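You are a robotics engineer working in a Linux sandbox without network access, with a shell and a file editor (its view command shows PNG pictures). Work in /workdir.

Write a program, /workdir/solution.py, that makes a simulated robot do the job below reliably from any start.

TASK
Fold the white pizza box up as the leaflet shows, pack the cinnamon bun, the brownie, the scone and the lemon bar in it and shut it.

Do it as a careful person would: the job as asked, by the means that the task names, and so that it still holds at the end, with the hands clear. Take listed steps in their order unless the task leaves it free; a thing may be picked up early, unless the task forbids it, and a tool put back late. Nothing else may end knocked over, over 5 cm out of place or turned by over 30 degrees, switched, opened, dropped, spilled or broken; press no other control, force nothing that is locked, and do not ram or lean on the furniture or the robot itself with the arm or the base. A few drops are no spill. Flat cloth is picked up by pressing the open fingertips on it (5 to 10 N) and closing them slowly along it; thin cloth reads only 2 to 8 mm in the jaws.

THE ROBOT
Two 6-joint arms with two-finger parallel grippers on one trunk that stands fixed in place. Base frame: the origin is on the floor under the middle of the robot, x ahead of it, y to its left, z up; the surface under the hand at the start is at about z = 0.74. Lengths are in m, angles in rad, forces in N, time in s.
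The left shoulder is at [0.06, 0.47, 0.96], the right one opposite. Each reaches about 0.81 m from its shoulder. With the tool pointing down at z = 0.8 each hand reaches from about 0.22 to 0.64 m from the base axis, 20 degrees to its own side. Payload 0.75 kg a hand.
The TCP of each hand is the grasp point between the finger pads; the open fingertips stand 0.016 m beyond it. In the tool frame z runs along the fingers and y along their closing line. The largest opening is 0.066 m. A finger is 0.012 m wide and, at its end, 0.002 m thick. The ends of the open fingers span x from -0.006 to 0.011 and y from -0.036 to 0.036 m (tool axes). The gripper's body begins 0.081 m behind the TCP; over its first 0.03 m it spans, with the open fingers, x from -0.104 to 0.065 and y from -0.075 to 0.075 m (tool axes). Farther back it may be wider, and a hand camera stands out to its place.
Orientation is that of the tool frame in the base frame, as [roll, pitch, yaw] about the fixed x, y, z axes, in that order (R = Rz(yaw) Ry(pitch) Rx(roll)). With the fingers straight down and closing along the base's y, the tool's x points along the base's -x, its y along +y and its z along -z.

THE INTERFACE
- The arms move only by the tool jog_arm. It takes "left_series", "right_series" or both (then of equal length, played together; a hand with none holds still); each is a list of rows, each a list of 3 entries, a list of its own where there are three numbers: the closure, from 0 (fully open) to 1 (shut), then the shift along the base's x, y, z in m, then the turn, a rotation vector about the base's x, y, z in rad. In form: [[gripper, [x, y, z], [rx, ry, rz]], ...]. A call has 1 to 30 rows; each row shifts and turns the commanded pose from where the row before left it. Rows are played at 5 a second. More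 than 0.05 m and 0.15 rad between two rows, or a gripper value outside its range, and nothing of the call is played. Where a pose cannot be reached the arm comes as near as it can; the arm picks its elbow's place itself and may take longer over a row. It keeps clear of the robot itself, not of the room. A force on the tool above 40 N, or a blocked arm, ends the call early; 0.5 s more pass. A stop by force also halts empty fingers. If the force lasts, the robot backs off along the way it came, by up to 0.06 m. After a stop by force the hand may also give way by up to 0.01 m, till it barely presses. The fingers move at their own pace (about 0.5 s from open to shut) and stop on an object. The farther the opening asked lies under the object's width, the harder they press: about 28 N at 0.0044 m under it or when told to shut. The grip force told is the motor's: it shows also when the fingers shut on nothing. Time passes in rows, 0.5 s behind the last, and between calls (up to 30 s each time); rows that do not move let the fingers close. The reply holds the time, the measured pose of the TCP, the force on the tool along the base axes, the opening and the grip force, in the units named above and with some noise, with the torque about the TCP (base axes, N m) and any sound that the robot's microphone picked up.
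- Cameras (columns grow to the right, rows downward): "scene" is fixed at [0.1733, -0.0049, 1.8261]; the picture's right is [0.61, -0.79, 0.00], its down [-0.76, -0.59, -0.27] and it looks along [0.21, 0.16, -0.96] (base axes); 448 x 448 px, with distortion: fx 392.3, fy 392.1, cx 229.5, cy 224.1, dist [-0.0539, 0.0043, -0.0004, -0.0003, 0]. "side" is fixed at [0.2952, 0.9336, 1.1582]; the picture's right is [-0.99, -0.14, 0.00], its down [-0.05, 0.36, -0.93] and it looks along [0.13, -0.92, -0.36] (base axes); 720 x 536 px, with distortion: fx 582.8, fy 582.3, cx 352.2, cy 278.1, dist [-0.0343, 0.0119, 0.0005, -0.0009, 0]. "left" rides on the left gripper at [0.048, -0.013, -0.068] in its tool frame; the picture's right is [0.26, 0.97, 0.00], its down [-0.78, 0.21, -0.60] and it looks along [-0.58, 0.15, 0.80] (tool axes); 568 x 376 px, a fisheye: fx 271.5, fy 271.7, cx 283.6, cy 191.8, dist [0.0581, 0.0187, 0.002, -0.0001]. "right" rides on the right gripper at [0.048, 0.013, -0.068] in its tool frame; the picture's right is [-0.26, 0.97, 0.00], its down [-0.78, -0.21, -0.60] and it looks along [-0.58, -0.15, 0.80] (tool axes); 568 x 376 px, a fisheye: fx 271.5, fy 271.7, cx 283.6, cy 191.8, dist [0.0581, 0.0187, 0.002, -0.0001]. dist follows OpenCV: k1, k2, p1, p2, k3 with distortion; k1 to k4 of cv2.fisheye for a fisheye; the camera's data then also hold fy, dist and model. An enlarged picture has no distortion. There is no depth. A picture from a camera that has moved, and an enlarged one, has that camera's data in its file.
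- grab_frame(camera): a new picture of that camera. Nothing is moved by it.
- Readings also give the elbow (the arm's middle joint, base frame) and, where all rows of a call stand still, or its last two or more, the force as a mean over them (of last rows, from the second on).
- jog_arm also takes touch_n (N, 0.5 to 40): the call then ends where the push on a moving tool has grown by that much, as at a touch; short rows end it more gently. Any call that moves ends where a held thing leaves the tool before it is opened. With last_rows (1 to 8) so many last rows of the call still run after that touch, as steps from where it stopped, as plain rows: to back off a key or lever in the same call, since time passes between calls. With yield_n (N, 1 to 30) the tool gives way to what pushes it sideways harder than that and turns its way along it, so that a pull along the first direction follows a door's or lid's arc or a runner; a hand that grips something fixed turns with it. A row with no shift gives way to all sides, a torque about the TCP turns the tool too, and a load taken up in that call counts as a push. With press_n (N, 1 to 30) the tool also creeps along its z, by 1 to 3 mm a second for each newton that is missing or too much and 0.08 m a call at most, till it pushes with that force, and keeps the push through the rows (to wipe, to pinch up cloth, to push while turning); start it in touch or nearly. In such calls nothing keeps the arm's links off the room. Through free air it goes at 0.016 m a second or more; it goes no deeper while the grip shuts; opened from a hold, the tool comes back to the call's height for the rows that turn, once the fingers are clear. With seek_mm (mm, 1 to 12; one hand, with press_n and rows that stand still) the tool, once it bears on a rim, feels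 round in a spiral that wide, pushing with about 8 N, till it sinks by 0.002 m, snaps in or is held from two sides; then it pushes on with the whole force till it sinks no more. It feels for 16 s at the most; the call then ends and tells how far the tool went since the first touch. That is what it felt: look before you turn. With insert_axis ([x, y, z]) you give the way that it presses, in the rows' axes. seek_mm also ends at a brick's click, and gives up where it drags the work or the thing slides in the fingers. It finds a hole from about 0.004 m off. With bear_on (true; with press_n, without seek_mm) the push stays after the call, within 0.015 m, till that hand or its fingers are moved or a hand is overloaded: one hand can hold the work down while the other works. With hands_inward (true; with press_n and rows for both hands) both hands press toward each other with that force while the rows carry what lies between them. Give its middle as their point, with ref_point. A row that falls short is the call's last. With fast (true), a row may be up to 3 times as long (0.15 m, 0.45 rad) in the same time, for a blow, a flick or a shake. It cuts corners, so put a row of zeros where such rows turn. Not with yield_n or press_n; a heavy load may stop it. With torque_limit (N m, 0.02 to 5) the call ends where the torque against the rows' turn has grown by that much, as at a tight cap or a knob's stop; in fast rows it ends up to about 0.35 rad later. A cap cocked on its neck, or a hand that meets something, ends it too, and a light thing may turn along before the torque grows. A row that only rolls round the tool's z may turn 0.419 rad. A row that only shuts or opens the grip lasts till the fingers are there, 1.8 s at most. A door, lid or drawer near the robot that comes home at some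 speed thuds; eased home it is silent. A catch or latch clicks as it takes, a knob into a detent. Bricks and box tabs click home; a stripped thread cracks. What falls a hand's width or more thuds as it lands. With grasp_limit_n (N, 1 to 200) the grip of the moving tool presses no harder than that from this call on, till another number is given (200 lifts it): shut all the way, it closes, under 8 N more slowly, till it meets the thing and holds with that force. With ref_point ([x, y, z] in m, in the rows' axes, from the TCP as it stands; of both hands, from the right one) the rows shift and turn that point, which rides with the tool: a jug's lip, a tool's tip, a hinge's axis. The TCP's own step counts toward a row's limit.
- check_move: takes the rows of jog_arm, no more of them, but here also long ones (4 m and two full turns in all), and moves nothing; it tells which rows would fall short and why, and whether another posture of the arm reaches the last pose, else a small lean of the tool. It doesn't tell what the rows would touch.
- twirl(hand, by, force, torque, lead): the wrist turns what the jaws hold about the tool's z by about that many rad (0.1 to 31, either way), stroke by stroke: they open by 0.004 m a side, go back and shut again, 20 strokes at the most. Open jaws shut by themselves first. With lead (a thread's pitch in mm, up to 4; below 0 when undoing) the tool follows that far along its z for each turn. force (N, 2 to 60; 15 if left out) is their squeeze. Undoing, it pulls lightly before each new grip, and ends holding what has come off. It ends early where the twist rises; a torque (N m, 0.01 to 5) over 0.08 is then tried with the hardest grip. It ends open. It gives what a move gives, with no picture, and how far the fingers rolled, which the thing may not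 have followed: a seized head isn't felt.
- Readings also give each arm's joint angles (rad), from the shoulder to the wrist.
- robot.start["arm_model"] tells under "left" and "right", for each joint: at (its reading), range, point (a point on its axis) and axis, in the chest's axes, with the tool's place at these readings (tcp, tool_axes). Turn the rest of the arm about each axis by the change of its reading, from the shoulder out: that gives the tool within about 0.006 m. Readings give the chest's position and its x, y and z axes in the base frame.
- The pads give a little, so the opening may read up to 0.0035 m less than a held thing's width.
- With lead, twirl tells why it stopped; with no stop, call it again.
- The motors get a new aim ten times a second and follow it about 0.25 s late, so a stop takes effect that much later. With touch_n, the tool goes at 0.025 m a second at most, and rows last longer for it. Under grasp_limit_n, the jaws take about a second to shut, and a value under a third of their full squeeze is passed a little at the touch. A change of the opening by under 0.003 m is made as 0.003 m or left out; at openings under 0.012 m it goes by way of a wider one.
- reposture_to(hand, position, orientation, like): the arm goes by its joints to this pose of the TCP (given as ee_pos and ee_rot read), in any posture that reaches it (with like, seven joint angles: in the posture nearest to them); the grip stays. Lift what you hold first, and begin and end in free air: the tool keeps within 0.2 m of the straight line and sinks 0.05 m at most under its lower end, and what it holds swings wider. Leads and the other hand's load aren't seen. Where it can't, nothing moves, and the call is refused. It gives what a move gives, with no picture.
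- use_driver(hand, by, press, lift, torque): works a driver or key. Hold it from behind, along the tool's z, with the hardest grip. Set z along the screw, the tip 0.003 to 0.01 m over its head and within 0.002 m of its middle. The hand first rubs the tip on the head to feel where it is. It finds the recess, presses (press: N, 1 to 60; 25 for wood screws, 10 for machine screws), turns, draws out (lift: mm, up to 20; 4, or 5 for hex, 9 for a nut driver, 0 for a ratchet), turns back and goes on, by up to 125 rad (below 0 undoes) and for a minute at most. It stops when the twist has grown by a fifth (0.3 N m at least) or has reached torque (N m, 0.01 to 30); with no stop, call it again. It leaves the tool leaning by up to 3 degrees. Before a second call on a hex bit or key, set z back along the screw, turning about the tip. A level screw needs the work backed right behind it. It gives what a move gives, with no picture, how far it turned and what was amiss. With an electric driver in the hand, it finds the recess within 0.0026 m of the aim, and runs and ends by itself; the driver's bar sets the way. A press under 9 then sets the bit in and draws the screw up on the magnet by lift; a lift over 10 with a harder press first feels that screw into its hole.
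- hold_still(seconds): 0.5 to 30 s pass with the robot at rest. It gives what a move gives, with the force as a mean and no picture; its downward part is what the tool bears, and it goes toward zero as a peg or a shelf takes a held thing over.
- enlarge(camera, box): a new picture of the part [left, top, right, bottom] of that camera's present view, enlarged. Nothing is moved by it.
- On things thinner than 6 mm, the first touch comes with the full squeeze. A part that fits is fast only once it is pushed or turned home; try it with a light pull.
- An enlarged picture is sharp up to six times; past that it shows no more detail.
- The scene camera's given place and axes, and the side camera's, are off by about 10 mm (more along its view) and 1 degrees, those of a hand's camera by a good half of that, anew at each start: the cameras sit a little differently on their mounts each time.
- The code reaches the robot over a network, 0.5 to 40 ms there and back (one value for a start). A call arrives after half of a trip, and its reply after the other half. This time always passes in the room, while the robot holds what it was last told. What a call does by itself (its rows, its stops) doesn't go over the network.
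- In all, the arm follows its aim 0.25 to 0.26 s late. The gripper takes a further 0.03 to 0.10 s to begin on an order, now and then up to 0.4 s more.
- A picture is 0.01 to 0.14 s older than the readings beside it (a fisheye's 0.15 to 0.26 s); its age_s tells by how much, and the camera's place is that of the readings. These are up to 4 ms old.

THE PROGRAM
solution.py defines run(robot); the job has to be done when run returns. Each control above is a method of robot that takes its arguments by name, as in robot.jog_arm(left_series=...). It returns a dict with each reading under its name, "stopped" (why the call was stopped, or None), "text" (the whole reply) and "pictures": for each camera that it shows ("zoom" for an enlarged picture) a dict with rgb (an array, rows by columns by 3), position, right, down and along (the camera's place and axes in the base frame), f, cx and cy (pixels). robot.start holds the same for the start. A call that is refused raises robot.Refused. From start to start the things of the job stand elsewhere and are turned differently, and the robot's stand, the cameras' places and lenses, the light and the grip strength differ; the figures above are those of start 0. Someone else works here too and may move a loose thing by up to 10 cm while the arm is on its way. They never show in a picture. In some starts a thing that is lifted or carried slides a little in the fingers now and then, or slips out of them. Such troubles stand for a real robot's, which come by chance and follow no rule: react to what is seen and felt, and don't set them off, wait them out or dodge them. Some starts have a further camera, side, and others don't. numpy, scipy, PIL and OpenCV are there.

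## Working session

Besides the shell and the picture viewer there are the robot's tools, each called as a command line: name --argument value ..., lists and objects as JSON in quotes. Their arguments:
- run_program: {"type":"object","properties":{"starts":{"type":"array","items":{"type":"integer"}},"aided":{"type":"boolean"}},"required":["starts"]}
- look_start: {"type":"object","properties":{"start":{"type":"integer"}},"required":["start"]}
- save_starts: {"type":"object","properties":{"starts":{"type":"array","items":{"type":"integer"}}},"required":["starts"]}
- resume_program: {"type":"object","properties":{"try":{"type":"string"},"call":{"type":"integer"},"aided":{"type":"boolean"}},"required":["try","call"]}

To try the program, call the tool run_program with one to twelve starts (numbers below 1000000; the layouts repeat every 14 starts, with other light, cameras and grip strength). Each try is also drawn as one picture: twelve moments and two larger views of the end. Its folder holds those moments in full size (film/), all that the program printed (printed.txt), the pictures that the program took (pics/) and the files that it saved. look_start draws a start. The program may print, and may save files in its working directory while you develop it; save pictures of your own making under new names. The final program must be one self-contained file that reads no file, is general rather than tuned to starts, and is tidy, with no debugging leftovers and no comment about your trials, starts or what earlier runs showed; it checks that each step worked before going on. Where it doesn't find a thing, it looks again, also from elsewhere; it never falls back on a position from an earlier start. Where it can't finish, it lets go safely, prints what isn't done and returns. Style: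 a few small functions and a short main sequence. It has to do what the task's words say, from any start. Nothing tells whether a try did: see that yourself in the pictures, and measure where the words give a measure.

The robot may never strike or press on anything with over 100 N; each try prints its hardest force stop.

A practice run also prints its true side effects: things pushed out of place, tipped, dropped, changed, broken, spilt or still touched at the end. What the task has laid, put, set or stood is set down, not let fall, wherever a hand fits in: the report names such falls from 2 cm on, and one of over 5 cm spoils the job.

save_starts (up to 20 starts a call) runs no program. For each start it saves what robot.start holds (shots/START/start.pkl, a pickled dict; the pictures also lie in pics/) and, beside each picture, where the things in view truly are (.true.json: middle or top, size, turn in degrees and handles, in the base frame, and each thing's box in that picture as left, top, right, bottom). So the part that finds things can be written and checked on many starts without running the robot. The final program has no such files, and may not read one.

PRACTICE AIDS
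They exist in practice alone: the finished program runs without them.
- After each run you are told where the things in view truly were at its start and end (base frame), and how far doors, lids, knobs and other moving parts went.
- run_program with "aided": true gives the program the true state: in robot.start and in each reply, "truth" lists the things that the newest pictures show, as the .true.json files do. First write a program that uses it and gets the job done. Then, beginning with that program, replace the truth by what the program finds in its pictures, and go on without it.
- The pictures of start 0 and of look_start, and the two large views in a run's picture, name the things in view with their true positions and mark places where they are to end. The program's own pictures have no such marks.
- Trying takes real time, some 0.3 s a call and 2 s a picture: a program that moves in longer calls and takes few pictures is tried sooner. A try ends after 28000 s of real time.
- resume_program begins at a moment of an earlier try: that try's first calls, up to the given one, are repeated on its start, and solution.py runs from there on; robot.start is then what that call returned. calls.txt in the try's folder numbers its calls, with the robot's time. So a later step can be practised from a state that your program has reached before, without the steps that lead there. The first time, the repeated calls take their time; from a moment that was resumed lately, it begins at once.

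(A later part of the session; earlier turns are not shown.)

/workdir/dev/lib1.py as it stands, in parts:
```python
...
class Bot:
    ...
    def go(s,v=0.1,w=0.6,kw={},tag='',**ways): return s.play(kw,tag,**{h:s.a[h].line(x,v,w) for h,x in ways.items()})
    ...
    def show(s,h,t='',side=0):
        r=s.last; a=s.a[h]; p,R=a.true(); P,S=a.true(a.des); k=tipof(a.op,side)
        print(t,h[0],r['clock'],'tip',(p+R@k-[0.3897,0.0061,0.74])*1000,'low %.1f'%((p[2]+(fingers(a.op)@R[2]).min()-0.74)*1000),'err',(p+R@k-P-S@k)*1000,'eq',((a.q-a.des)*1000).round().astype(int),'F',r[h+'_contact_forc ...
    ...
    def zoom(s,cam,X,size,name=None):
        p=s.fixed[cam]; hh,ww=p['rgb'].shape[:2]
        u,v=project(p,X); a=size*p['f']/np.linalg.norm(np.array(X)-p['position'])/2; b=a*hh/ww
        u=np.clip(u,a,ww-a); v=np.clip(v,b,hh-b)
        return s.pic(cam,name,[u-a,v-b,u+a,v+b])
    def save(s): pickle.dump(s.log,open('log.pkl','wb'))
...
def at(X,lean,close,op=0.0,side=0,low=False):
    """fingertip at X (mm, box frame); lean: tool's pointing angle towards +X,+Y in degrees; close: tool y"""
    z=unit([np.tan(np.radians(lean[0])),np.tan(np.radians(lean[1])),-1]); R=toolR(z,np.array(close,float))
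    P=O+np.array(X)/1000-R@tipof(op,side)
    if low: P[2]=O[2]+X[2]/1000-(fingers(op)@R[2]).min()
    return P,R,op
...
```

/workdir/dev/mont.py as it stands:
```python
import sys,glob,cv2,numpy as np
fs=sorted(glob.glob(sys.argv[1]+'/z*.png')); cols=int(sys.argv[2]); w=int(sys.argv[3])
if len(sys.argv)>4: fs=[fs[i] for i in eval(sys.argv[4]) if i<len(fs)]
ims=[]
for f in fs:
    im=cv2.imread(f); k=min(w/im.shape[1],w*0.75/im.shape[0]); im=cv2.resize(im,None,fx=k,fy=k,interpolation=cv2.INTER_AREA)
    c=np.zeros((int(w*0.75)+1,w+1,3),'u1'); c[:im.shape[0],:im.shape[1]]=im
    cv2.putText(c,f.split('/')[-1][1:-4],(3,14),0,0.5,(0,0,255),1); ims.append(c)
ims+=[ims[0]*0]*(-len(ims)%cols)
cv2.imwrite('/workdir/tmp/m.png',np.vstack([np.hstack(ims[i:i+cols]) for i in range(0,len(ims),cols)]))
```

resume_program --try "013_start1" --call 14 --aided true

```text
start 1: the program ran to its end; ended at 79 s after 32 calls; force stops 0; side effects: bun box is still touched; picture: runs/014_start1/film.png
truly, at the start (base frame, m): white pizza box middle [0.39, 0.006, 0.741], turned 180.0 degrees; cinnamon bun middle [0.442, 0.301, 0.762], turned 17.0 degrees; white pizza box inside top [0.39, 0.004, 0.743], turned 180.0 degrees; brownie middle [0.356, 0.277, 0.761], turned 23.0 degrees; scone middle [0.328, 0.365, 0.763], turned 37.0 degrees; lemon bar middle [0.414, 0.39, 0.76], turned 102.0 degrees; white pizza box right side middle [0.287, 0.006, 0.741], turned to -0.0 degrees (shut 90.0, open 0.0); white pizza box right back ear middle [0.287, -0.101, 0.741], turned to 0.0 degrees (shut 90.0, open 0.0); white pizza box right front ear middle [0.288, 0.114, 0.741], turned to -0.0 degrees (shut 90.0, open 0.0); white pizza box back wall middle [0.389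, -0.101, 0.741], turned to -0.0 degrees (shut 90.0, open 0.0); white pizza box front wall middle [0.39, 0.113, 0.741], turned to -0.0 degrees (shut 90.0, open 0.0); white pizza box wall top middle [0.39, 0.142, 0.741], turned to -0.0 degrees (shut 90.0, open 0.0); white pizza box right lid wing middle [0.298, -0.206, 0.741], turned to 0.0 degrees (shut 90.0, open 0.0); white pizza box left side middle [0.492, 0.006, 0.741], turned to -0.0 degrees (shut 90.0, open 0.0); white pizza box inner wall middle [0.39, 0.171, 0.741], turned to 0.0 degrees (shut 90.0, open 0.0); white pizza box lid middle [0.389, -0.203, 0.741], turned to 0.0 degrees (shut 90.0, open 0.0)
truly, at the end (base frame, m): white pizza box middle [0.391, 0.007, 0.741], turned -180.0 degrees; cinnamon bun middle [0.442, 0.301, 0.762], turned 17.0 degrees; white pizza box inside top [0.391, 0.006, 0.743], turned -180.0 degrees; brownie middle [0.356, 0.277, 0.761], turned 23.0 degrees; scone middle [0.328, 0.365, 0.763], turned 37.0 degrees; lemon bar middle [0.414, 0.39, 0.76], turned 102.0 degrees; white pizza box left side middle [0.493, 0.008, 0.742], turned to 0.0 degrees (shut 90.0, open 0.0); white pizza box right back ear middle [0.29, -0.1, 0.742], turned to 0.0 degrees (shut 90.0, open 0.0); white pizza box right side middle [0.289, 0.007, 0.742], turned to 0.0 degrees (shut 90.0, open 0.0); white pizza box back wall middle [0.392, -0.1, 0.741], turned to 0.0 degrees (shut 90.0, open 0.0); white pizza box front wall middle [0.391, 0.115, 0.742], turned to 0.0 degrees (shut 90.0, open 0.0); white pizza box left front ear middle [0.493, 0.115, 0.742], turned to 0.0 degrees (shut 90.0, open 0.0); white pizza box wall top middle [0.39, 0.144, 0.742], turned to -0.0 degrees (shut 90.0, open 0.0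); white pizza box left back ear middle [0.494, -0.099, 0.742], turned to 0.0 degrees (shut 90.0, open 0.0); white pizza box inner wall middle [0.39, 0.172, 0.742], turned to -0.0 degrees (shut 90.0, open 0.0); white pizza box right lid wing middle [0.3, -0.206, 0.742], turned to 0.0 degrees (shut 90.0, open 0.0)
truly, parts that move: white pizza box right side turns from 90 (shut) to 0 (open) degrees: -0 at the start, -0 to 10.8 on the way, 0 at the end; white pizza box right back ear turns from 90 (shut) to 0 (open) degrees: 0 at the start, 0 to 0 on the way, 0 at the end; white pizza box right front ear turns from 90 (shut) to 0 (open) degrees: -0 at the start, -0 to -0 on the way, 0 at the end; white pizza box back wall turns from 90 (shut) to 0 (open) degrees: -0 at the start, -0 to -0 on the way, 0 at the end; white pizza box front wall turns from 90 (shut) to 0 (open) degrees: -0 at the start, -0 to -0 on the way, 0 at the end; white pizza box wall top turns from 90 (shut) to 0 (open) degrees: -0 at the start, -0 to -0 on the way, -0 at the end; white pizza box right lid wing turns from 90 (shut) to 0 (open) degrees: 0 at the start, 0 to 0 on the way, 0 at the end; white pizza box left side turns from 90 (shut) to 0 (open) degrees: -0 at the start, -0 to -0 on the way, 0 at the end
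=0 lbe=0 iw=0 rlw=0
back r 24.1 tip [-124.9  -56.6   20.6] low 18.5 err [ 5.1  3.4 -6.3] eq [ -2  14  13 -11 -64  28] F [2.7, 5.0, -2.6] op 0.066
   T4 BOX[0.391, 0.007, 0.741],-180,0 rbe=0 ls=0 rs=0 fw=0 lfe=0 bw=0 wt=0 lbe=0 rlw=0 iw=0
th95 r 25.9 tip [-71.5 -56.8  29.8] low 27.8 err [ 3.2  3.2 -6.9] eq [ -1  14  14  13 -60   4] F [-3.0, -4.4, 1.7] op 0.0304
   T5 BOX[0.391, 0.007, 0.741],-180,0 ls=0 rbe=0 rs=0 bw=0 fw=0 lfe=0 wt=0 lbe=0 iw=0 rlw=0
back r 27.9 tip [-98.8 -58.9  19.1] low 17.1 err [ 3.4  1.1 -8.9] eq [  1  16  21 -18 -71  36] F [0.3, 0.1, 2.6] op 0.0304
   T6 BOX[0.391, 0.007, 0.741],-180,0 rbe=0 ls=0 rs=0 fw=0 bw=0 lfe=0 wt=0 lbe=0 rlw=0 iw=0
th95 r 29.4 tip [-70.4 -56.2  29.7] low 27.6 err [ 4.4  3.8 -7. ] eq [ -1  14  17  10 -72   7] F [-4.0, -3.8, 1.6] op 0.0304
   T7 BOX[0.391, 0.007, 0.741],-180,0 ls=0 rbe=0 rs=0 bw=0 fw=0 lfe=0 wt=0 lbe=0 iw=0 rlw=0
back r 31.3 tip [-98.4 -59.   18. ] low 15.9 err [  3.8   1.  -10. ] eq [ -1  19  21 -11 -74  31] F [1.4, 0.0, 1.5] op 0.0304
   T8 BOX[0.391, 0.007, 0.741],-180,0 rbe=0 ls=0 rs=0 fw=0 bw=0 lfe=0 wt=0 lbe=0 rlw=0 iw=0
th95 r 32.9 tip [-69.7 -56.3  30.2] low 28.1 err [ 5.1  3.7 -6.6] eq [ -4  14  15  19 -69  -7] F [-2.8, -5.2, 1.5] op 0.0304
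   T9 BOX[0.391, 0.007, 0.741],-180,0 ls=0 rbe=0 rs=0 bw=0 fw=0 lfe=0 wt=0 lbe=0 iw=0 rlw=0
back r 50.3 tip [-96.3 -58.9  18.9] low 16.9 err [ 5.9  1.1 -9.1] eq [ -6  19  17  -3 -71  15] F [-0.7, 0.9, 2.1] op 0.0304
   T10 BOX[0.391, 0.007, 0.741],-180,0 rbe=0 ls=0 rs=0 fw=0 bw=0 lfe=0 wt=0 lbe=0 rlw=0 iw=0
th115 r 52.7 tip [-58.  -56.   26.4] low 24.3 err [ 3.9  4.  -6.9] eq [ -3  15  14  24 -65  -8] F [-4.0, -4.3, 1.3] op 0.0304
   T11 BOX[0.391, 0.007, 0.741],-180,0 ls=0 bw=0 rbe=0 rs=0 fw=0 lfe=0 wt=0 lbe=0 iw=0 l=0
back r 54.6 tip [-89.3 -58.2  26.1] low 24.1 err [ 4.7  1.8 -7.2] eq [ -3  14  17  -4 -65  18] F [3.3, 5.0, -3.3] op 0.0304
   T12 BOX[0.391, 0.007, 0.741],-180,0 rbe=0 ls=0 rs=0 fw=0 bw=0 lfe=0 wt=0 lbe=0 iw=0 rlw=0
th135 r 57.0 tip [-46.3 -55.2  18.2] low 16.2 err [ 4.5  4.8 -7.5] eq [ -1  19   6  18 -61  -5] F [-3.4, -4.0, 1.6] op 0.0304
   T13 BOX[0.391, 0.007, 0.741],-180,0 ls=0 bw=0 rbe=0 rs=0 fw=0 lfe=0 wt=0 lbe=0 iw=0 l=0
back r 58.9 tip [-76.8 -56.6  29.2] low 27.2 err [ 4.6  3.4 -7.5] eq [ -1  16  14   2 -67  15] F [3.5, 4.5, -3.5] op 0.0304
   T14 BOX[0.391, 0.007, 0.741],-180,0 ls=0 rbe=0 rs=0 bw=0 fw=0 lfe=0 wt=0 lbe=0 iw=0 rlw=0
   T15 BOX[0.391, 0.007, 0.741],-180,0 ls=0 rbe=0 rs=0 bw=0 fw=0 lfe=0 wt=0 lbe=0 iw=0 rlw=0
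```

```bash
cd /workdir; sed -n 12,24p runs/013_start1/calls.txt
```

```text
12 14.4 s enlarge
13 15.3 s jog_arm
14 15.3 s enlarge
15 16.3 s jog_arm
16 16.3 s enlarge
17 17.2 s jog_arm
18 17.2 s enlarge
19 18.2 s jog_arm
20 18.2 s enlarge
21 19.5 s jog_arm
22 19.5 s enlarge
23 25.0 s hold_still
24 25.0 s enlarge
```

resume_program --try "013_start1" --call 20 --aided true

```text
start 1: the program ran to its end; ended at 82 s after 32 calls; force stops 0; side effects: bun box is still touched; picture: runs/015_start1/film.png
truly, at the start (base frame, m): white pizza box middle [0.39, 0.006, 0.741], turned 180.0 degrees; cinnamon bun middle [0.442, 0.301, 0.762], turned 17.0 degrees; white pizza box inside top [0.39, 0.004, 0.743], turned 180.0 degrees; brownie middle [0.356, 0.277, 0.761], turned 23.0 degrees; scone middle [0.328, 0.365, 0.763], turned 37.0 degrees; lemon bar middle [0.414, 0.39, 0.76], turned 102.0 degrees; white pizza box right side middle [0.287, 0.006, 0.741], turned to -0.0 degrees (shut 90.0, open 0.0); white pizza box right back ear middle [0.287, -0.101, 0.741], turned to 0.0 degrees (shut 90.0, open 0.0); white pizza box right front ear middle [0.288, 0.114, 0.741], turned to -0.0 degrees (shut 90.0, open 0.0); white pizza box back wall middle [0.389, -0.101, 0.741], turned to -0.0 degrees (shut 90.0, open 0.0); white pizza box front wall middle [0.39, 0.113, 0.741], turned to -0.0 degrees (shut 90.0, open 0.0); white pizza box wall top middle [0.39, 0.142, 0.741], turned to -0.0 degrees (shut 90.0, open 0.0); white pizza box right lid wing middle [0.298, -0.206, 0.741], turned to 0.0 degrees (shut 90.0, open 0.0); white pizza box left side middle [0.492, 0.006, 0.741], turned to -0.0 degrees (shut 90.0, open 0.0); white pizza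 box inner wall middle [0.39, 0.171, 0.741], turned to 0.0 degrees (shut 90.0, open 0.0); white pizza box lid middle [0.389, -0.203, 0.741], turned to 0.0 degrees (shut 90.0, open 0.0)
truly, at the end (base frame, m): white pizza box middle [0.389, 0.007, 0.741], turned -180.0 degrees; cinnamon bun middle [0.442, 0.301, 0.762], turned 17.0 degrees; white pizza box inside top [0.389, 0.005, 0.743], turned -180.0 degrees; brownie middle [0.356, 0.277, 0.761], turned 23.0 degrees; scone middle [0.328, 0.365, 0.763], turned 37.0 degrees; lemon bar middle [0.414, 0.39, 0.76], turned 102.0 degrees; white pizza box left side middle [0.491, 0.007, 0.742], turned to 0.0 degrees (shut 90.0, open 0.0); white pizza box right back ear middle [0.288, -0.1, 0.748], turned to 0.0 degrees (shut 90.0, open 0.0); white pizza box right side middle [0.287, 0.007, 0.748], turned to 14.4 degrees (shut 90.0, open 0.0); white pizza box back wall middle [0.389, -0.1, 0.741], turned to 0.0 degrees (shut 90.0, open 0.0); white pizza box front wall middle [0.389, 0.114, 0.742], turned to 0.0 degrees (shut 90.0, open 0.0); white pizza box left front ear middle [0.491, 0.114, 0.742], turned to 0.0 degrees (shut 90.0, open 0.0); white pizza box wall top middle [0.389, 0.143, 0.742], turned to -0.0 degrees (shut 90.0, open 0.0); white pizza box left back ear middle [0.491, -0.1, 0.742], turned to 0.0 degrees (shut 90.0, open 0.0); white pizza box inner wall middle [0.389, 0.171, 0.742], turned to -0.0 degrees (shut 90.0, open 0.0); white pizza box right lid wing middle [0.297, -0.206, 0.742], turned to 0.0 degrees (shut 90.0, open 0.0)
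truly, parts that move: white pizza box right side turns from 90 (shut) to 0 (open) degrees: -0 at the start, -0 to 34.6 on the way, 14.4 at the end; white pizza box right back ear turns from 90 (shut) to 0 (open) degrees: 0 at the start, 0 to 0 on the way, 0 at the end; white pizza box right front ear turns from 90 (shut) to 0 (open) degrees: -0 at the start, -0 to -0 on the way, 0 at the end; white pizza box back wall turns from 90 (shut) to 0 (open) degrees: -0 at the start, -0 to -0 on the way, 0 at the end; white pizza box front wall turns from 90 (shut) to 0 (open) degrees: -0 at the start, -0 to -0 on the way, 0 at the end; white pizza box wall top turns from 90 (shut) to 0 (open) degrees: -0 at the start, -0 to -0 on the way, -0 at the end; white pizza box right lid wing turns from 90 (shut) to 0 (open) degrees: 0 at the start, 0 to 0 on the way, 0 at the end; white pizza box left side turns from 90 (shut) to 0 (open) degrees: -0 at the start, -0 to -0 on the way, 0 at the end
0 lfe=0 wt=0 lbe=0 iw=0 rlw=0
back r 26.9 tip [-129.1  -60.2   26.9] low 25.0 err [ 0.9 -0.2 -0. ] eq [-2  2 -4  0  4 -3] F [3.4, 4.8, -2.5] op 0.066
   T4 BOX[0.389, 0.006, 0.741],180,0 rbe=0 ls=0 rs=14 fw=0 lfe=0 bw=0 wt=0 lbe=0 rlw=0 iw=0
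th95 r 28.6 tip [-75.8 -59.2  36.5] low 34.6 err [-1.1  0.8 -0.3] eq [ 3  0  2  1 -4  4] F [-3.0, -4.6, 1.6] op 0.0304
   T5 BOX[0.389, 0.006, 0.741],180,0 ls=0 rbe=0 rs=14 bw=0 fw=0 lfe=0 wt=0 lbe=0 iw=0 rlw=0
back r 30.5 tip [-100.7  -61.3   26.7] low 24.8 err [ 1.5 -1.3 -1.3] eq [-4  2  3 -1 -6  1] F [0.3, 0.0, 2.6] op 0.0304
   T6 BOX[0.389, 0.006, 0.741],180,0 rbe=0 ls=0 rs=14 fw=0 bw=0 lfe=0 wt=0 lbe=0 rlw=0 iw=0
th95 r 32.1 tip [-73.9 -61.   34.7] low 32.8 err [ 0.9 -1.  -2. ] eq [ -4   2   7  12 -13 -15] F [-4.1, -3.8, 1.5] op 0.0304
   T7 BOX[0.389, 0.006, 0.741],180,0 ls=0 rbe=0 rs=14 bw=0 fw=0 lfe=0 wt=0 lbe=0 iw=0 rlw=0
back r 34.0 tip [-101.3  -62.1   26.5] low 24.6 err [ 0.9 -2.1 -1.5] eq [ -3   0   8  -3 -10   1] F [1.2, -0.3, 1.4] op 0.0304
   T8 BOX[0.389, 0.007, 0.741],180,0 rbe=0 ls=0 rs=14 fw=0 bw=0 lfe=0 wt=0 lbe=0 rlw=0 iw=0
th95 r 35.6 tip [-74.3 -59.3  35.7] low 33.8 err [ 0.5  0.7 -1. ] eq [ -1   2   3  10 -11 -14] F [-2.7, -5.4, 1.4] op 0.0304
   T9 BOX[0.389, 0.007, 0.741],-180,0 ls=0 rbe=0 rs=14 bw=0 fw=0 lfe=0 wt=0 lbe=0 iw=0 rlw=0
back r 53.0 tip [-100.   -61.4   26. ] low 24.1 err [ 2.2 -1.4 -2. ] eq [ -6   5   0   3  -4 -10] F [0.8, -0.9, 1.6] op 0.0304
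   T10 BOX[0.389, 0.007, 0.741],-180,0 rbe=0 ls=0 rs=14 fw=0 bw=0 lfe=0 wt=0 lbe=0 rlw=0 iw=0
th115 r 55.4 tip [-61.  -58.6  33.1] low 31.2 err [ 0.9  1.4 -0.2] eq [ -3   3  -2  15  -5 -15] F [-4.4, -4.3, 1.6] op 0.0304
   T11 BOX[0.389, 0.007, 0.741],-180,0 ls=0 rbe=0 bw=0 rs=14 fw=0 lfe=0 wt=0 lbe=0 iw=0 l=0
back r 57.3 tip [-93.1 -60.3  33.4] low 31.5 err [ 0.9 -0.3  0. ] eq [  0  -1   3 -10  -6  10] F [3.6, 4.2, -2.7] op 0.0304
   T12 BOX[0.389, 0.007, 0.741],-180,0 rbe=0 ls=0 rs=14 fw=0 bw=0 lfe=0 wt=0 lbe=0 iw=0 rlw=0
th135 r 59.6 tip [-48.4 -57.7  25.7] low 23.8 err [ 2.4  2.3 -0. ] eq [ -3   6 -10  11  -2 -10] F [-4.2, -5.2, 2.0] op 0.0304
   T13 BOX[0.389, 0.007, 0.741],-180,0 ls=0 bw=0 rbe=0 rs=14 fw=0 lfe=0 wt=0 lbe=0 iw=0 l=0
back r 61.6 tip [-80.9 -59.4  36. ] low 34.1 err [ 0.5  0.6 -0.7] eq [ 2  2  0 -8 -6  9] F [3.9, 4.8, -3.7] op 0.0304
   T14 BOX[0.389, 0.007, 0.741],-180,0 ls=0 rbe=0 rs=14 bw=0 fw=0 lfe=0 wt=0 lbe=0 iw=0 rlw=0
   T15 BOX[0.389, 0.007, 0.741],-180,0 ls=0 rbe=0 rs=14 bw=0 fw=0 lfe=0 wt=0 lbe=0 iw=0 rlw=0
```

```bash
cd /workdir; head -6 runs/015_start1/printed.txt; python3 dev/mont.py runs/015_start1 3 480 "[0,1,2]"
```

```text
   T1 BOX[0.389, 0.006, 0.741],180,0 rbe=0 rs=13 ls=0 fw=0 bw=0 lfe=0 wt=0 lbe=0 rlw=0 iw=0
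 r 23.6 tip [-91.  -58.5  37. ] low 35.1 err [-0.   1.5  2.4] eq [ 1 -4 -2  1  1  4] F [-0.2, -1.4, -2.9] op 0.0304
   T2 BOX[0.389, 0.006, 0.741],180,0 ls=0 rbe=0 rs=14 fw=0 bw=0 lfe=0 wt=0 lbe=0 iw=0 rlw=0
th70 r 25.1 tip [-90.4 -57.4  38. ] low 36.1 err [0.6 2.6 3.4] eq [ 1 -4 -6  1  3  4] F [-0.9, 0.1, -2.0] op 0.0304
   T3 BOX[0.389, 0.006, 0.741],180,0 ls=0 rbe=0 rs=14 fw=0 bw=0 lfe=0 wt=0 lbe=0 iw=0 rlw=0
back r 26.9 tip [-129.1  -60.2   26.9] low 25.0 err [ 0.9 -0.2 -0. ] eq [-2  2 -4  0  4 -3] F [3.4, 4.8, -2.5] op 0.066
```

View /workdir/tmp/m.png

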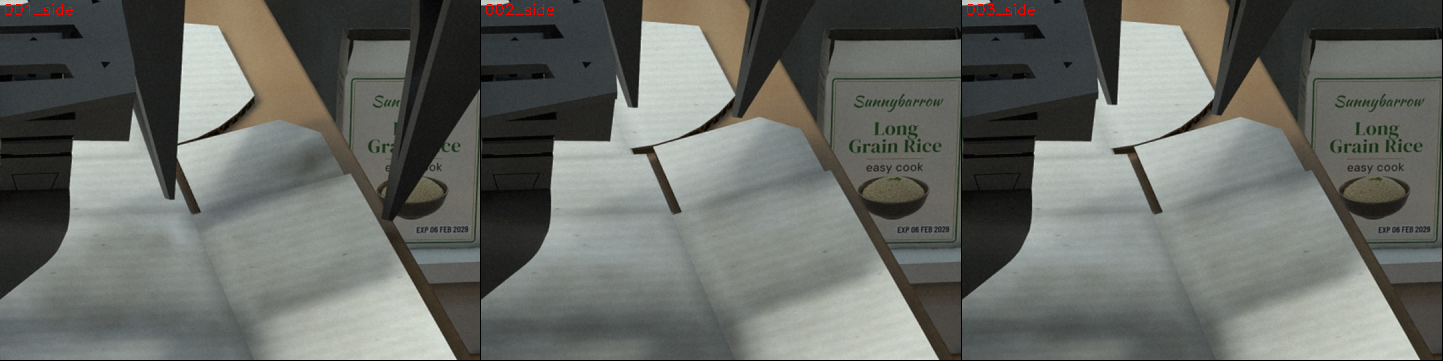

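```bash
cd /workdir; cat > solution.py <<'EOF'
import sys; sys.path.append('/workdir/dev')
from lib1 import *
def run(robot):
    b=Bot(robot,'/workdir/runs/013_start1/up.state')
    op=0.066
    hl=lambda z,*F:at([40,5,z],(0,-25),[-1,0,0],op,0,True)+F
    f=lambda x,z,op=0.066,y=-60:at([x,y,z],(8,18),[-1,0,0],op,1,True)
    look=lambda:b.zoom('side',O+[-0.08,-0.03,0.03],0.14)
    def edge(th,N,T,r=51):
        t=np.radians(th)
        return f(-75-r*np.cos(t),r*np.sin(t)-4,y=-35)+([N*np.cos(t)+T*np.sin(t),0,T*np.cos(t)-N*np.sin(t)],)
    b.go(left=[hl(1,[-6,0,-22])],right=[edge(t,14,6) for t in (48,56,64)],v=0.03); b.show('right','',1); look()
    b.go(left=[hl(1,[0,0,-20])],right=[edge(50,0,0,56),f(-130,40,y=-35)],v=0.03)
    def to(th,r=38,T=0):
        t=np.radians(th)
        return f(-76.6-r*np.cos(t)-1.5*np.sin(t),r*np.sin(t)-3,0.066 if th<45 else 0.03)+([T*np.sin(t),0,T*np.cos(t)*(th>80)],)
    b.go(right=[f(-128,15)],v=0.04); look()
    b.go(right=[f(-118,18)+([6,0,0],),f(-108,28)+([6,0,1],)],v=0.04)
    last=70
    for top,hold in ((90,0),(90,0),(90,15),(115,0),(135,0)):
        b.go(right=[to(t,T=6) for t in np.linspace(last,top,5)],v=0.04)
        if hold: robot.hold_still(seconds=hold)
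        b.show('right','th%d'%top,1); look()
        last=max(45,top-50)
        b.go(right=[to(t) for t in np.linspace(top,last,4)],v=0.04); look()
    robot.hold_still(seconds=20); look()
    b.save()
EOF
```

```text
(no output)
```

resume_program --try "013_start1" --call 20 --aided true

```text
start 1: the program ran to its end; ended at 81 s after 29 calls; force stops 0; side effects: bun box is still touched; picture: runs/016_start1/film.png
truly, at the start (base frame, m): white pizza box middle [0.39, 0.006, 0.741], turned 180.0 degrees; cinnamon bun middle [0.442, 0.301, 0.762], turned 17.0 degrees; white pizza box inside top [0.39, 0.004, 0.743], turned 180.0 degrees; brownie middle [0.356, 0.277, 0.761], turned 23.0 degrees; scone middle [0.328, 0.365, 0.763], turned 37.0 degrees; lemon bar middle [0.414, 0.39, 0.76], turned 102.0 degrees; white pizza box right side middle [0.287, 0.006, 0.741], turned to -0.0 degrees (shut 90.0, open 0.0); white pizza box right back ear middle [0.287, -0.101, 0.741], turned to 0.0 degrees (shut 90.0, open 0.0); white pizza box right front ear middle [0.288, 0.114, 0.741], turned to -0.0 degrees (shut 90.0, open 0.0); white pizza box back wall middle [0.389, -0.101, 0.741], turned to -0.0 degrees (shut 90.0, open 0.0); white pizza box front wall middle [0.39, 0.113, 0.741], turned to -0.0 degrees (shut 90.0, open 0.0); white pizza box wall top middle [0.39, 0.142, 0.741], turned to -0.0 degrees (shut 90.0, open 0.0); white pizza box right lid wing middle [0.298, -0.206, 0.741], turned to 0.0 degrees (shut 90.0, open 0.0); white pizza box left side middle [0.492, 0.006, 0.741], turned to -0.0 degrees (shut 90.0, open 0.0); white pizza box inner wall middle [0.39, 0.171, 0.741], turned to 0.0 degrees (shut 90.0, open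 0.0); white pizza box lid middle [0.389, -0.203, 0.741], turned to 0.0 degrees (shut 90.0, open 0.0)
truly, at the end (base frame, m): white pizza box middle [0.392, 0.008, 0.741], turned -180.0 degrees; cinnamon bun middle [0.442, 0.301, 0.762], turned 17.0 degrees; white pizza box inside top [0.392, 0.006, 0.743], turned -180.0 degrees; brownie middle [0.356, 0.277, 0.761], turned 23.0 degrees; scone middle [0.328, 0.365, 0.763], turned 37.0 degrees; lemon bar middle [0.414, 0.39, 0.76], turned 102.0 degrees; white pizza box left side middle [0.494, 0.009, 0.742], turned to 0.0 degrees (shut 90.0, open 0.0); white pizza box right back ear middle [0.292, -0.1, 0.751], turned to 0.0 degrees (shut 90.0, open 0.0); white pizza box right side middle [0.291, 0.007, 0.751], turned to 21.7 degrees (shut 90.0, open 0.0); white pizza box front wall middle [0.391, 0.115, 0.742], turned to 0.0 degrees (shut 90.0, open 0.0); white pizza box back wall middle [0.393, -0.099, 0.741], turned to 0.0 degrees (shut 90.0, open 0.0); white pizza box left front ear middle [0.493, 0.116, 0.742], turned to 0.0 degrees (shut 90.0, open 0.0); white pizza box wall top middle [0.391, 0.144, 0.742], turned to -0.0 degrees (shut 90.0, open 0.0); white pizza box left back ear middle [0.495, -0.098, 0.742], turned to 0.0 degrees (shut 90.0, open 0.0); white pizza box inner wall middle [0.39, 0.173, 0.742], turned to -0.0 degrees (shut 90.0, open 0.0); white pizza box right lid wing middle [0.302, -0.205, 0.742], turned to 0.0 degrees (shut 90.0, open 0.0)
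truly, parts that move: white pizza box right side turns from 90 (shut) to 0 (open) degrees: -0 at the start, -0 to 46.7 on the way, 21.7 at the end; white pizza box right back ear turns from 90 (shut) to 0 (open) degrees: 0 at the start, 0 to 0 on the way, 0 at the end; white pizza box right front ear turns from 90 (shut) to 0 (open) degrees: -0 at the start, -0 to -0 on the way, 0 at the end; white pizza box back wall turns from 90 (shut) to 0 (open) degrees: -0 at the start, -0 to -0 on the way, 0 at the end; white pizza box front wall turns from 90 (shut) to 0 (open) degrees: -0 at the start, -0 to -0 on the way, 0 at the end; white pizza box wall top turns from 90 (shut) to 0 (open) degrees: -0 at the start, -0 to -0 on the way, -0 at the end; white pizza box right lid wing turns from 90 (shut) to 0 (open) degrees: 0 at the start, 0 to 0 on the way, 0 at the end; white pizza box left side turns from 90 (shut) to 0 (open) degrees: -0 at the start, -0 to -0 on the way, 0 at the end
 r 19.9 tip [-110.3  -37.9   35.7] low 34.0 err [-12.9  -2.9  -8. ] eq [21  6 16 -5  5  8] F [-19.8, -11.1, 12.2] op 0.066
   T1 BOX[0.389, 0.007, 0.741],-180,0 rs=46 ls=0 rbe=0 fw=0 lfe=0 bw=0 wt=0 lbe=0 rfe=0 iw=0
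   T2 BOX[0.39, 0.007, 0.741],-180,0 rbe=0 ls=0 rs=20 fw=0 lfe=0 bw=0 wt=0 lbe=0 rlw=0 iw=0
th90 r 26.6 tip [-61.6 -63.4  40.4] low 38.4 err [16.5 -3.4  3.5] eq [-29  -2  -6 -11 -15   5] F [-3.8, -4.1, 1.5] op 0.0304
   T3 BOX[0.392, 0.008, 0.741],-180,0 ls=0 rbe=0 bw=0 rs=21 fw=0 lfe=0 wt=0 lbe=0 iw=0 rlw=0
   T4 BOX[0.392, 0.008, 0.741],-180,0 rbe=0 ls=0 rs=21 fw=0 bw=0 lfe=0 wt=0 lbe=0 rlw=0 iw=0
th90 r 30.3 tip [-62.8 -63.8  41.1] low 39.1 err [15.3 -3.8  4.2] eq [-30  -4  -6  -1  -8  -7] F [-4.0, -6.0, 2.0] op 0.0304
   T5 BOX[0.392, 0.008, 0.741],-180,0 ls=0 rbe=0 bw=0 rs=21 fw=0 lfe=0 wt=0 lbe=0 iw=0 rlw=0
   T6 BOX[0.392, 0.008, 0.741],-180,0 rbe=0 ls=0 rs=21 fw=0 bw=0 lfe=0 wt=0 lbe=0 rlw=0 iw=0
th90 r 34.0 tip [-63. -65.  40.] low 38.0 err [15.1 -5.   3.1] eq [-29  -4  -2 -10 -11   0] F [-3.1, -4.6, 0.7] op 0.0304
   T7 BOX[0.392, 0.008, 0.741],-180,0 ls=0 rbe=0 bw=0 rs=21 fw=0 lfe=0 wt=0 lbe=0 iw=0 rlw=0
   T8 BOX[0.392, 0.008, 0.741],-180,0 rbe=0 ls=0 rs=21 fw=0 bw=0 lfe=0 wt=0 lbe=0 rlw=0 iw=0
th115 r 54.0 tip [-48.1 -66.1  32.7] low 30.8 err [13.8 -6.1 -0.6] eq [-27   4  -2 -11 -12  -1] F [-3.5, -4.7, 1.0] op 0.0304
   T9 BOX[0.392, 0.008, 0.741],-180,0 ls=0 bw=0 rbe=0 fw=0 rs=21 lfe=0 wt=0 lbe=0 l=0 iw=0
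   T10 BOX[0.392, 0.008, 0.741],-180,0 rbe=0 ls=0 rs=21 fw=0 bw=0 lfe=0 wt=0 lbe=0 iw=0 rlw=0
th135 r 58.7 tip [-41.5 -67.1  23. ] low 21.1 err [ 9.3 -7.1 -2.8] eq [-22   6  -1  -5  -2  -2] F [-3.8, -4.4, 1.5] op 0.0304
   T11 BOX[0.392, 0.008, 0.741],-180,0 bw=0 ls=0 rbe=0 fw=0 rs=21 lfe=0 wt=0 lbe=0 l=0 iw=0
   T12 BOX[0.392, 0.008, 0.741],-180,0 ls=0 rbe=0 rs=21 bw=0 fw=0 lfe=0 wt=0 lbe=0 iw=0 rlw=0
   T13 BOX[0.392, 0.008, 0.741],-180,0 ls=0 rbe=0 rs=21 fw=0 bw=0 lfe=0 wt=0 lbe=0 iw=0 rlw=0
```

```bash
cd /workdir; cat > solution.py <<'EOF'
import sys; sys.path.append('/workdir/dev')
from lib1 import *
def run(robot):
    b=Bot(robot,'/workdir/runs/013_start1/up.state')
    op=0.066
    hl=lambda z,*F:at([40,5,z],(0,-25),[-1,0,0],op,0,True)+F
    f=lambda x,z,op=0.066,y=-60:at([x,y,z-3.5],(8,18),[-1,0,0],op,1,True)
    look=lambda:b.zoom('side',O+[-0.08,-0.03,0.03],0.14)
    b.go(left=[hl(1,[0,0,-20])],right=[f(-120,30,y=-35),f(-136,28,y=-35)],v=0.03)
    def to(th,r=38,T=0):
        t=np.radians(th)
        return f(-76.6-r*np.cos(t)-1.5*np.sin(t),r*np.sin(t),0.066 if th<45 else 0.03)+([T*np.sin(t),0,T*np.cos(t)*(th>80)],)
    b.go(right=[f(-133,2),f(-125,2)+([8,0,0],)],v=0.04); look(); b.show('right','',1)
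    for x,z in ((-119,12),(-111,22),(-100,30)):
        b.go(right=[f(x,z)+([9,0,1],)],v=0.04); b.show('right','',1); look()
    last=70
    for top,hold in ((90,0),(90,15),(115,0),(135,0)):
        b.go(right=[to(t,T=6) for t in np.linspace(last,top,5)],v=0.04)
        if hold: robot.hold_still(seconds=hold)
        b.show('right','th%d'%top,1); look()
        last=max(45,top-50)
        b.go(right=[to(t) for t in np.linspace(top,last,4)]+([f(-125,22)] if top<100 else []),v=0.04); look()
    robot.hold_still(seconds=20); look()
    b.save()
EOF
```

```text
(no output)
```

resume_program --try "013_start1" --call 20 --aided true

```text
start 1: the program ran to its end; ended at 79 s after 28 calls; force stops 0; side effects: bun box is still touched; bun box right side is still touched; picture: runs/017_start1/film.png
truly, at the start (base frame, m): white pizza box middle [0.39, 0.006, 0.741], turned 180.0 degrees; cinnamon bun middle [0.442, 0.301, 0.762], turned 17.0 degrees; white pizza box inside top [0.39, 0.004, 0.743], turned 180.0 degrees; brownie middle [0.356, 0.277, 0.761], turned 23.0 degrees; scone middle [0.328, 0.365, 0.763], turned 37.0 degrees; lemon bar middle [0.414, 0.39, 0.76], turned 102.0 degrees; white pizza box right side middle [0.287, 0.006, 0.741], turned to -0.0 degrees (shut 90.0, open 0.0); white pizza box right back ear middle [0.287, -0.101, 0.741], turned to 0.0 degrees (shut 90.0, open 0.0); white pizza box right front ear middle [0.288, 0.114, 0.741], turned to -0.0 degrees (shut 90.0, open 0.0); white pizza box back wall middle [0.389, -0.101, 0.741], turned to -0.0 degrees (shut 90.0, open 0.0); white pizza box front wall middle [0.39, 0.113, 0.741], turned to -0.0 degrees (shut 90.0, open 0.0); white pizza box wall top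 middle [0.39, 0.142, 0.741], turned to -0.0 degrees (shut 90.0, open 0.0); white pizza box right lid wing middle [0.298, -0.206, 0.741], turned to 0.0 degrees (shut 90.0, open 0.0); white pizza box left side middle [0.492, 0.006, 0.741], turned to -0.0 degrees (shut 90.0, open 0.0); white pizza box inner wall middle [0.39, 0.171, 0.741], turned to 0.0 degrees (shut 90.0, open 0.0); white pizza box lid middle [0.389, -0.203, 0.741], turned to 0.0 degrees (shut 90.0, open 0.0)
truly, at the end (base frame, m): white pizza box middle [0.397, 0.01, 0.741], turned -178.0 degrees; cinnamon bun middle [0.442, 0.301, 0.762], turned 17.0 degrees; white pizza box inside top [0.397, 0.009, 0.743], turned -178.0 degrees; brownie middle [0.356, 0.277, 0.761], turned 23.0 degrees; scone middle [0.328, 0.365, 0.763], turned 37.0 degrees; lemon bar middle [0.414, 0.39, 0.76], turned 102.0 degrees; white pizza box right back ear middle [0.317, -0.1, 0.766], turned to 0.0 degrees (shut 90.0, open 0.0); white pizza box left side middle [0.499, 0.015, 0.742], turned to 0.0 degrees (shut 90.0, open 0.0); white pizza box right side middle [0.312, 0.007, 0.766], turned to 71.0 degrees (shut 90.0, open 0.0); white pizza box front wall middle [0.392, 0.118, 0.742], turned to 0.0 degrees (shut 90.0, open 0.0); white pizza box back wall middle [0.401, -0.097, 0.741], turned to 0.0 degrees (shut 90.0, open 0.0); white pizza box left front ear middle [0.494, 0.122, 0.742], turned to 0.0 degrees (shut 90.0, open 0.0); white pizza box wall top middle [0.391, 0.146, 0.742], turned to -0.0 degrees (shut 90.0, open 0.0); white pizza box left back ear middle [0.503, -0.092, 0.742], turned to 0.0 degrees (shut 90.0, open 0.0); white pizza box right front ear middle [0.308, 0.114, 0.766], turned to 0.0 degrees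 (shut 90.0, open 0.0); white pizza box inner wall middle [0.39, 0.175, 0.742], turned to -0.0 degrees (shut 90.0, open 0.0)
truly, parts that move: white pizza box right side turns from 90 (shut) to 0 (open) degrees: -0 at the start, -0 to 127.1 on the way, 71 at the end; white pizza box right back ear turns from 90 (shut) to 0 (open) degrees: 0 at the start, 0 to 0 on the way, 0 at the end; white pizza box right front ear turns from 90 (shut) to 0 (open) degrees: -0 at the start, -0 to -0 on the way, 0 at the end; white pizza box back wall turns from 90 (shut) to 0 (open) degrees: -0 at the start, -0 to -0 on the way, 0 at the end; white pizza box front wall turns from 90 (shut) to 0 (open) degrees: -0 at the start, -0 to -0 on the way, 0 at the end; white pizza box wall top turns from 90 (shut) to 0 (open) degrees: -0 at the start, -0 to -0 on the way, -0 at the end; white pizza box right lid wing turns from 90 (shut) to 0 (open) degrees: 0 at the start, 0 to 0 on the way, 0 at the end; white pizza box left side turns from 90 (shut) to 0 (open) degrees: -0 at the start, -0 to -0 on the way, 0 at the end
   T1 BOX[0.393, 0.009, 0.741],-179,0 rbe=0 rs=14 ls=0 fw=0 bw=0 lfe=0 wt=0 lbe=0 rlw=0 iw=0
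 r 22.0 tip [-119.2  -60.5    1.7] low -0.2 err [ 5.8 -0.5  1.4] eq [-11   0  -5  -2   1  -5] F [-9.5, -6.6, 2.7] op 0.066
 r 22.9 tip [-111.5  -61.1   12.7] low 10.8 err [ 7.5 -1.1  2.3] eq [-14  -3  -2  -3  -5  -6] F [-7.4, -2.0, -3.4] op 0.066
   T2 BOX[0.396, 0.01, 0.741],-178,0 rbe=0 ls=0 rs=27 fw=0 bw=0 lfe=0 wt=0 lbe=0 rlw=0 iw=0
 r 23.9 tip [-105.2  -60.4   22.8] low 20.9 err [ 5.8 -0.4  2.4] eq [-10  -4   0   0  -8  -6] F [-7.6, -0.9, -4.2] op 0.066
   T3 BOX[0.396, 0.01, 0.741],-178,0 rbe=0 ls=0 rs=40 fw=0 bw=0 lfe=0 wt=0 lbe=0 rlw=0 iw=0
 r 24.9 tip [-88.1 -59.1  35.6] low 33.6 err [11.9  0.9  7.2] eq [-20  -9 -10   3  -5 -11] F [-4.6, -0.8, -2.2] op 0.066
   T4 BOX[0.397, 0.01, 0.741],-178,0 rbe=0 ls=0 rs=64 bw=0 fw=0 lfe=0 wt=0 lbe=0 rfe=0 iw=0
th90 r 26.7 tip [-69.9 -60.8  38.6] low 36.6 err [ 8.2 -0.8  2.2] eq [-16   0  -6   6  -5 -13] F [-7.4, -4.9, 3.8] op 0.0304
   T5 BOX[0.397, 0.01, 0.741],-178,0 rbe=0 ls=0 rs=86 bw=0 fw=0 lfe=0 wt=0 lbe=0 rfe=0 iw=0
   T6 BOX[0.397, 0.01, 0.741],-178,0 rbe=0 ls=0 rs=42 fw=0 lfe=0 bw=0 wt=0 lbe=0 rlw=0 iw=0
th90 r 31.0 tip [-70.6 -60.1  39.7] low 37.7 err [ 7.5 -0.1  3.3] eq [-15  -3  -4  11  -7 -15] F [-6.7, -4.9, 4.0] op 0.0304
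   T7 BOX[0.397, 0.01, 0.741],-178,0 rbe=0 ls=0 rs=89 bw=0 fw=0 lfe=0 wt=0 lbe=0 rfe=0 iw=0
   T8 BOX[0.397, 0.01, 0.741],-178,0 rbe=0 ls=0 rs=51 fw=0 lfe=0 bw=0 wt=0 lbe=0 rlw=0 iw=0
th115 r 51.6 tip [-57.1 -59.4  34.3] low 32.4 err [4.8 0.6 1.5] eq [ -8   0  -2   5 -10  -5] F [-7.5, -3.7, 4.3] op 0.0304
   T9 BOX[0.397, 0.01, 0.741],-178,0 rbe=0 ls=0 rs=105 bw=0 fw=0 lfe=0 wt=0 lbe=0 rfe=0 iw=0
   T10 BOX[0.397, 0.01, 0.741],-178,0 rbe=0 ls=0 rs=57 fw=0 bw=0 lfe=0 wt=0 lbe=0 iw=0 rlw=0
th135 r 56.3 tip [-46.  -59.1  27.2] low 25.2 err [4.8 0.9 1.9] eq [-5  0 -6 -6 -5 12] F [-5.4, -2.0, 6.4] op 0.0302
   T11 BOX[0.397, 0.01, 0.741],-178,0 rbe=0 ls=0 rs=127 bw=0 fw=0 lfe=0 wt=0 rfe=0 lbe=0 iw=0
   T12 BOX[0.397, 0.01, 0.741],-178,0 rbe=0 ls=0 rs=72 fw=0 bw=0 lfe=0 wt=0 lbe=0 rfe=0 iw=0
   T13 BOX[0.397, 0.01, 0.741],-178,0 rbe=0 ls=0 rs=71 fw=0 bw=0 lfe=0 wt=0 lbe=0 rfe=0 iw=0
```

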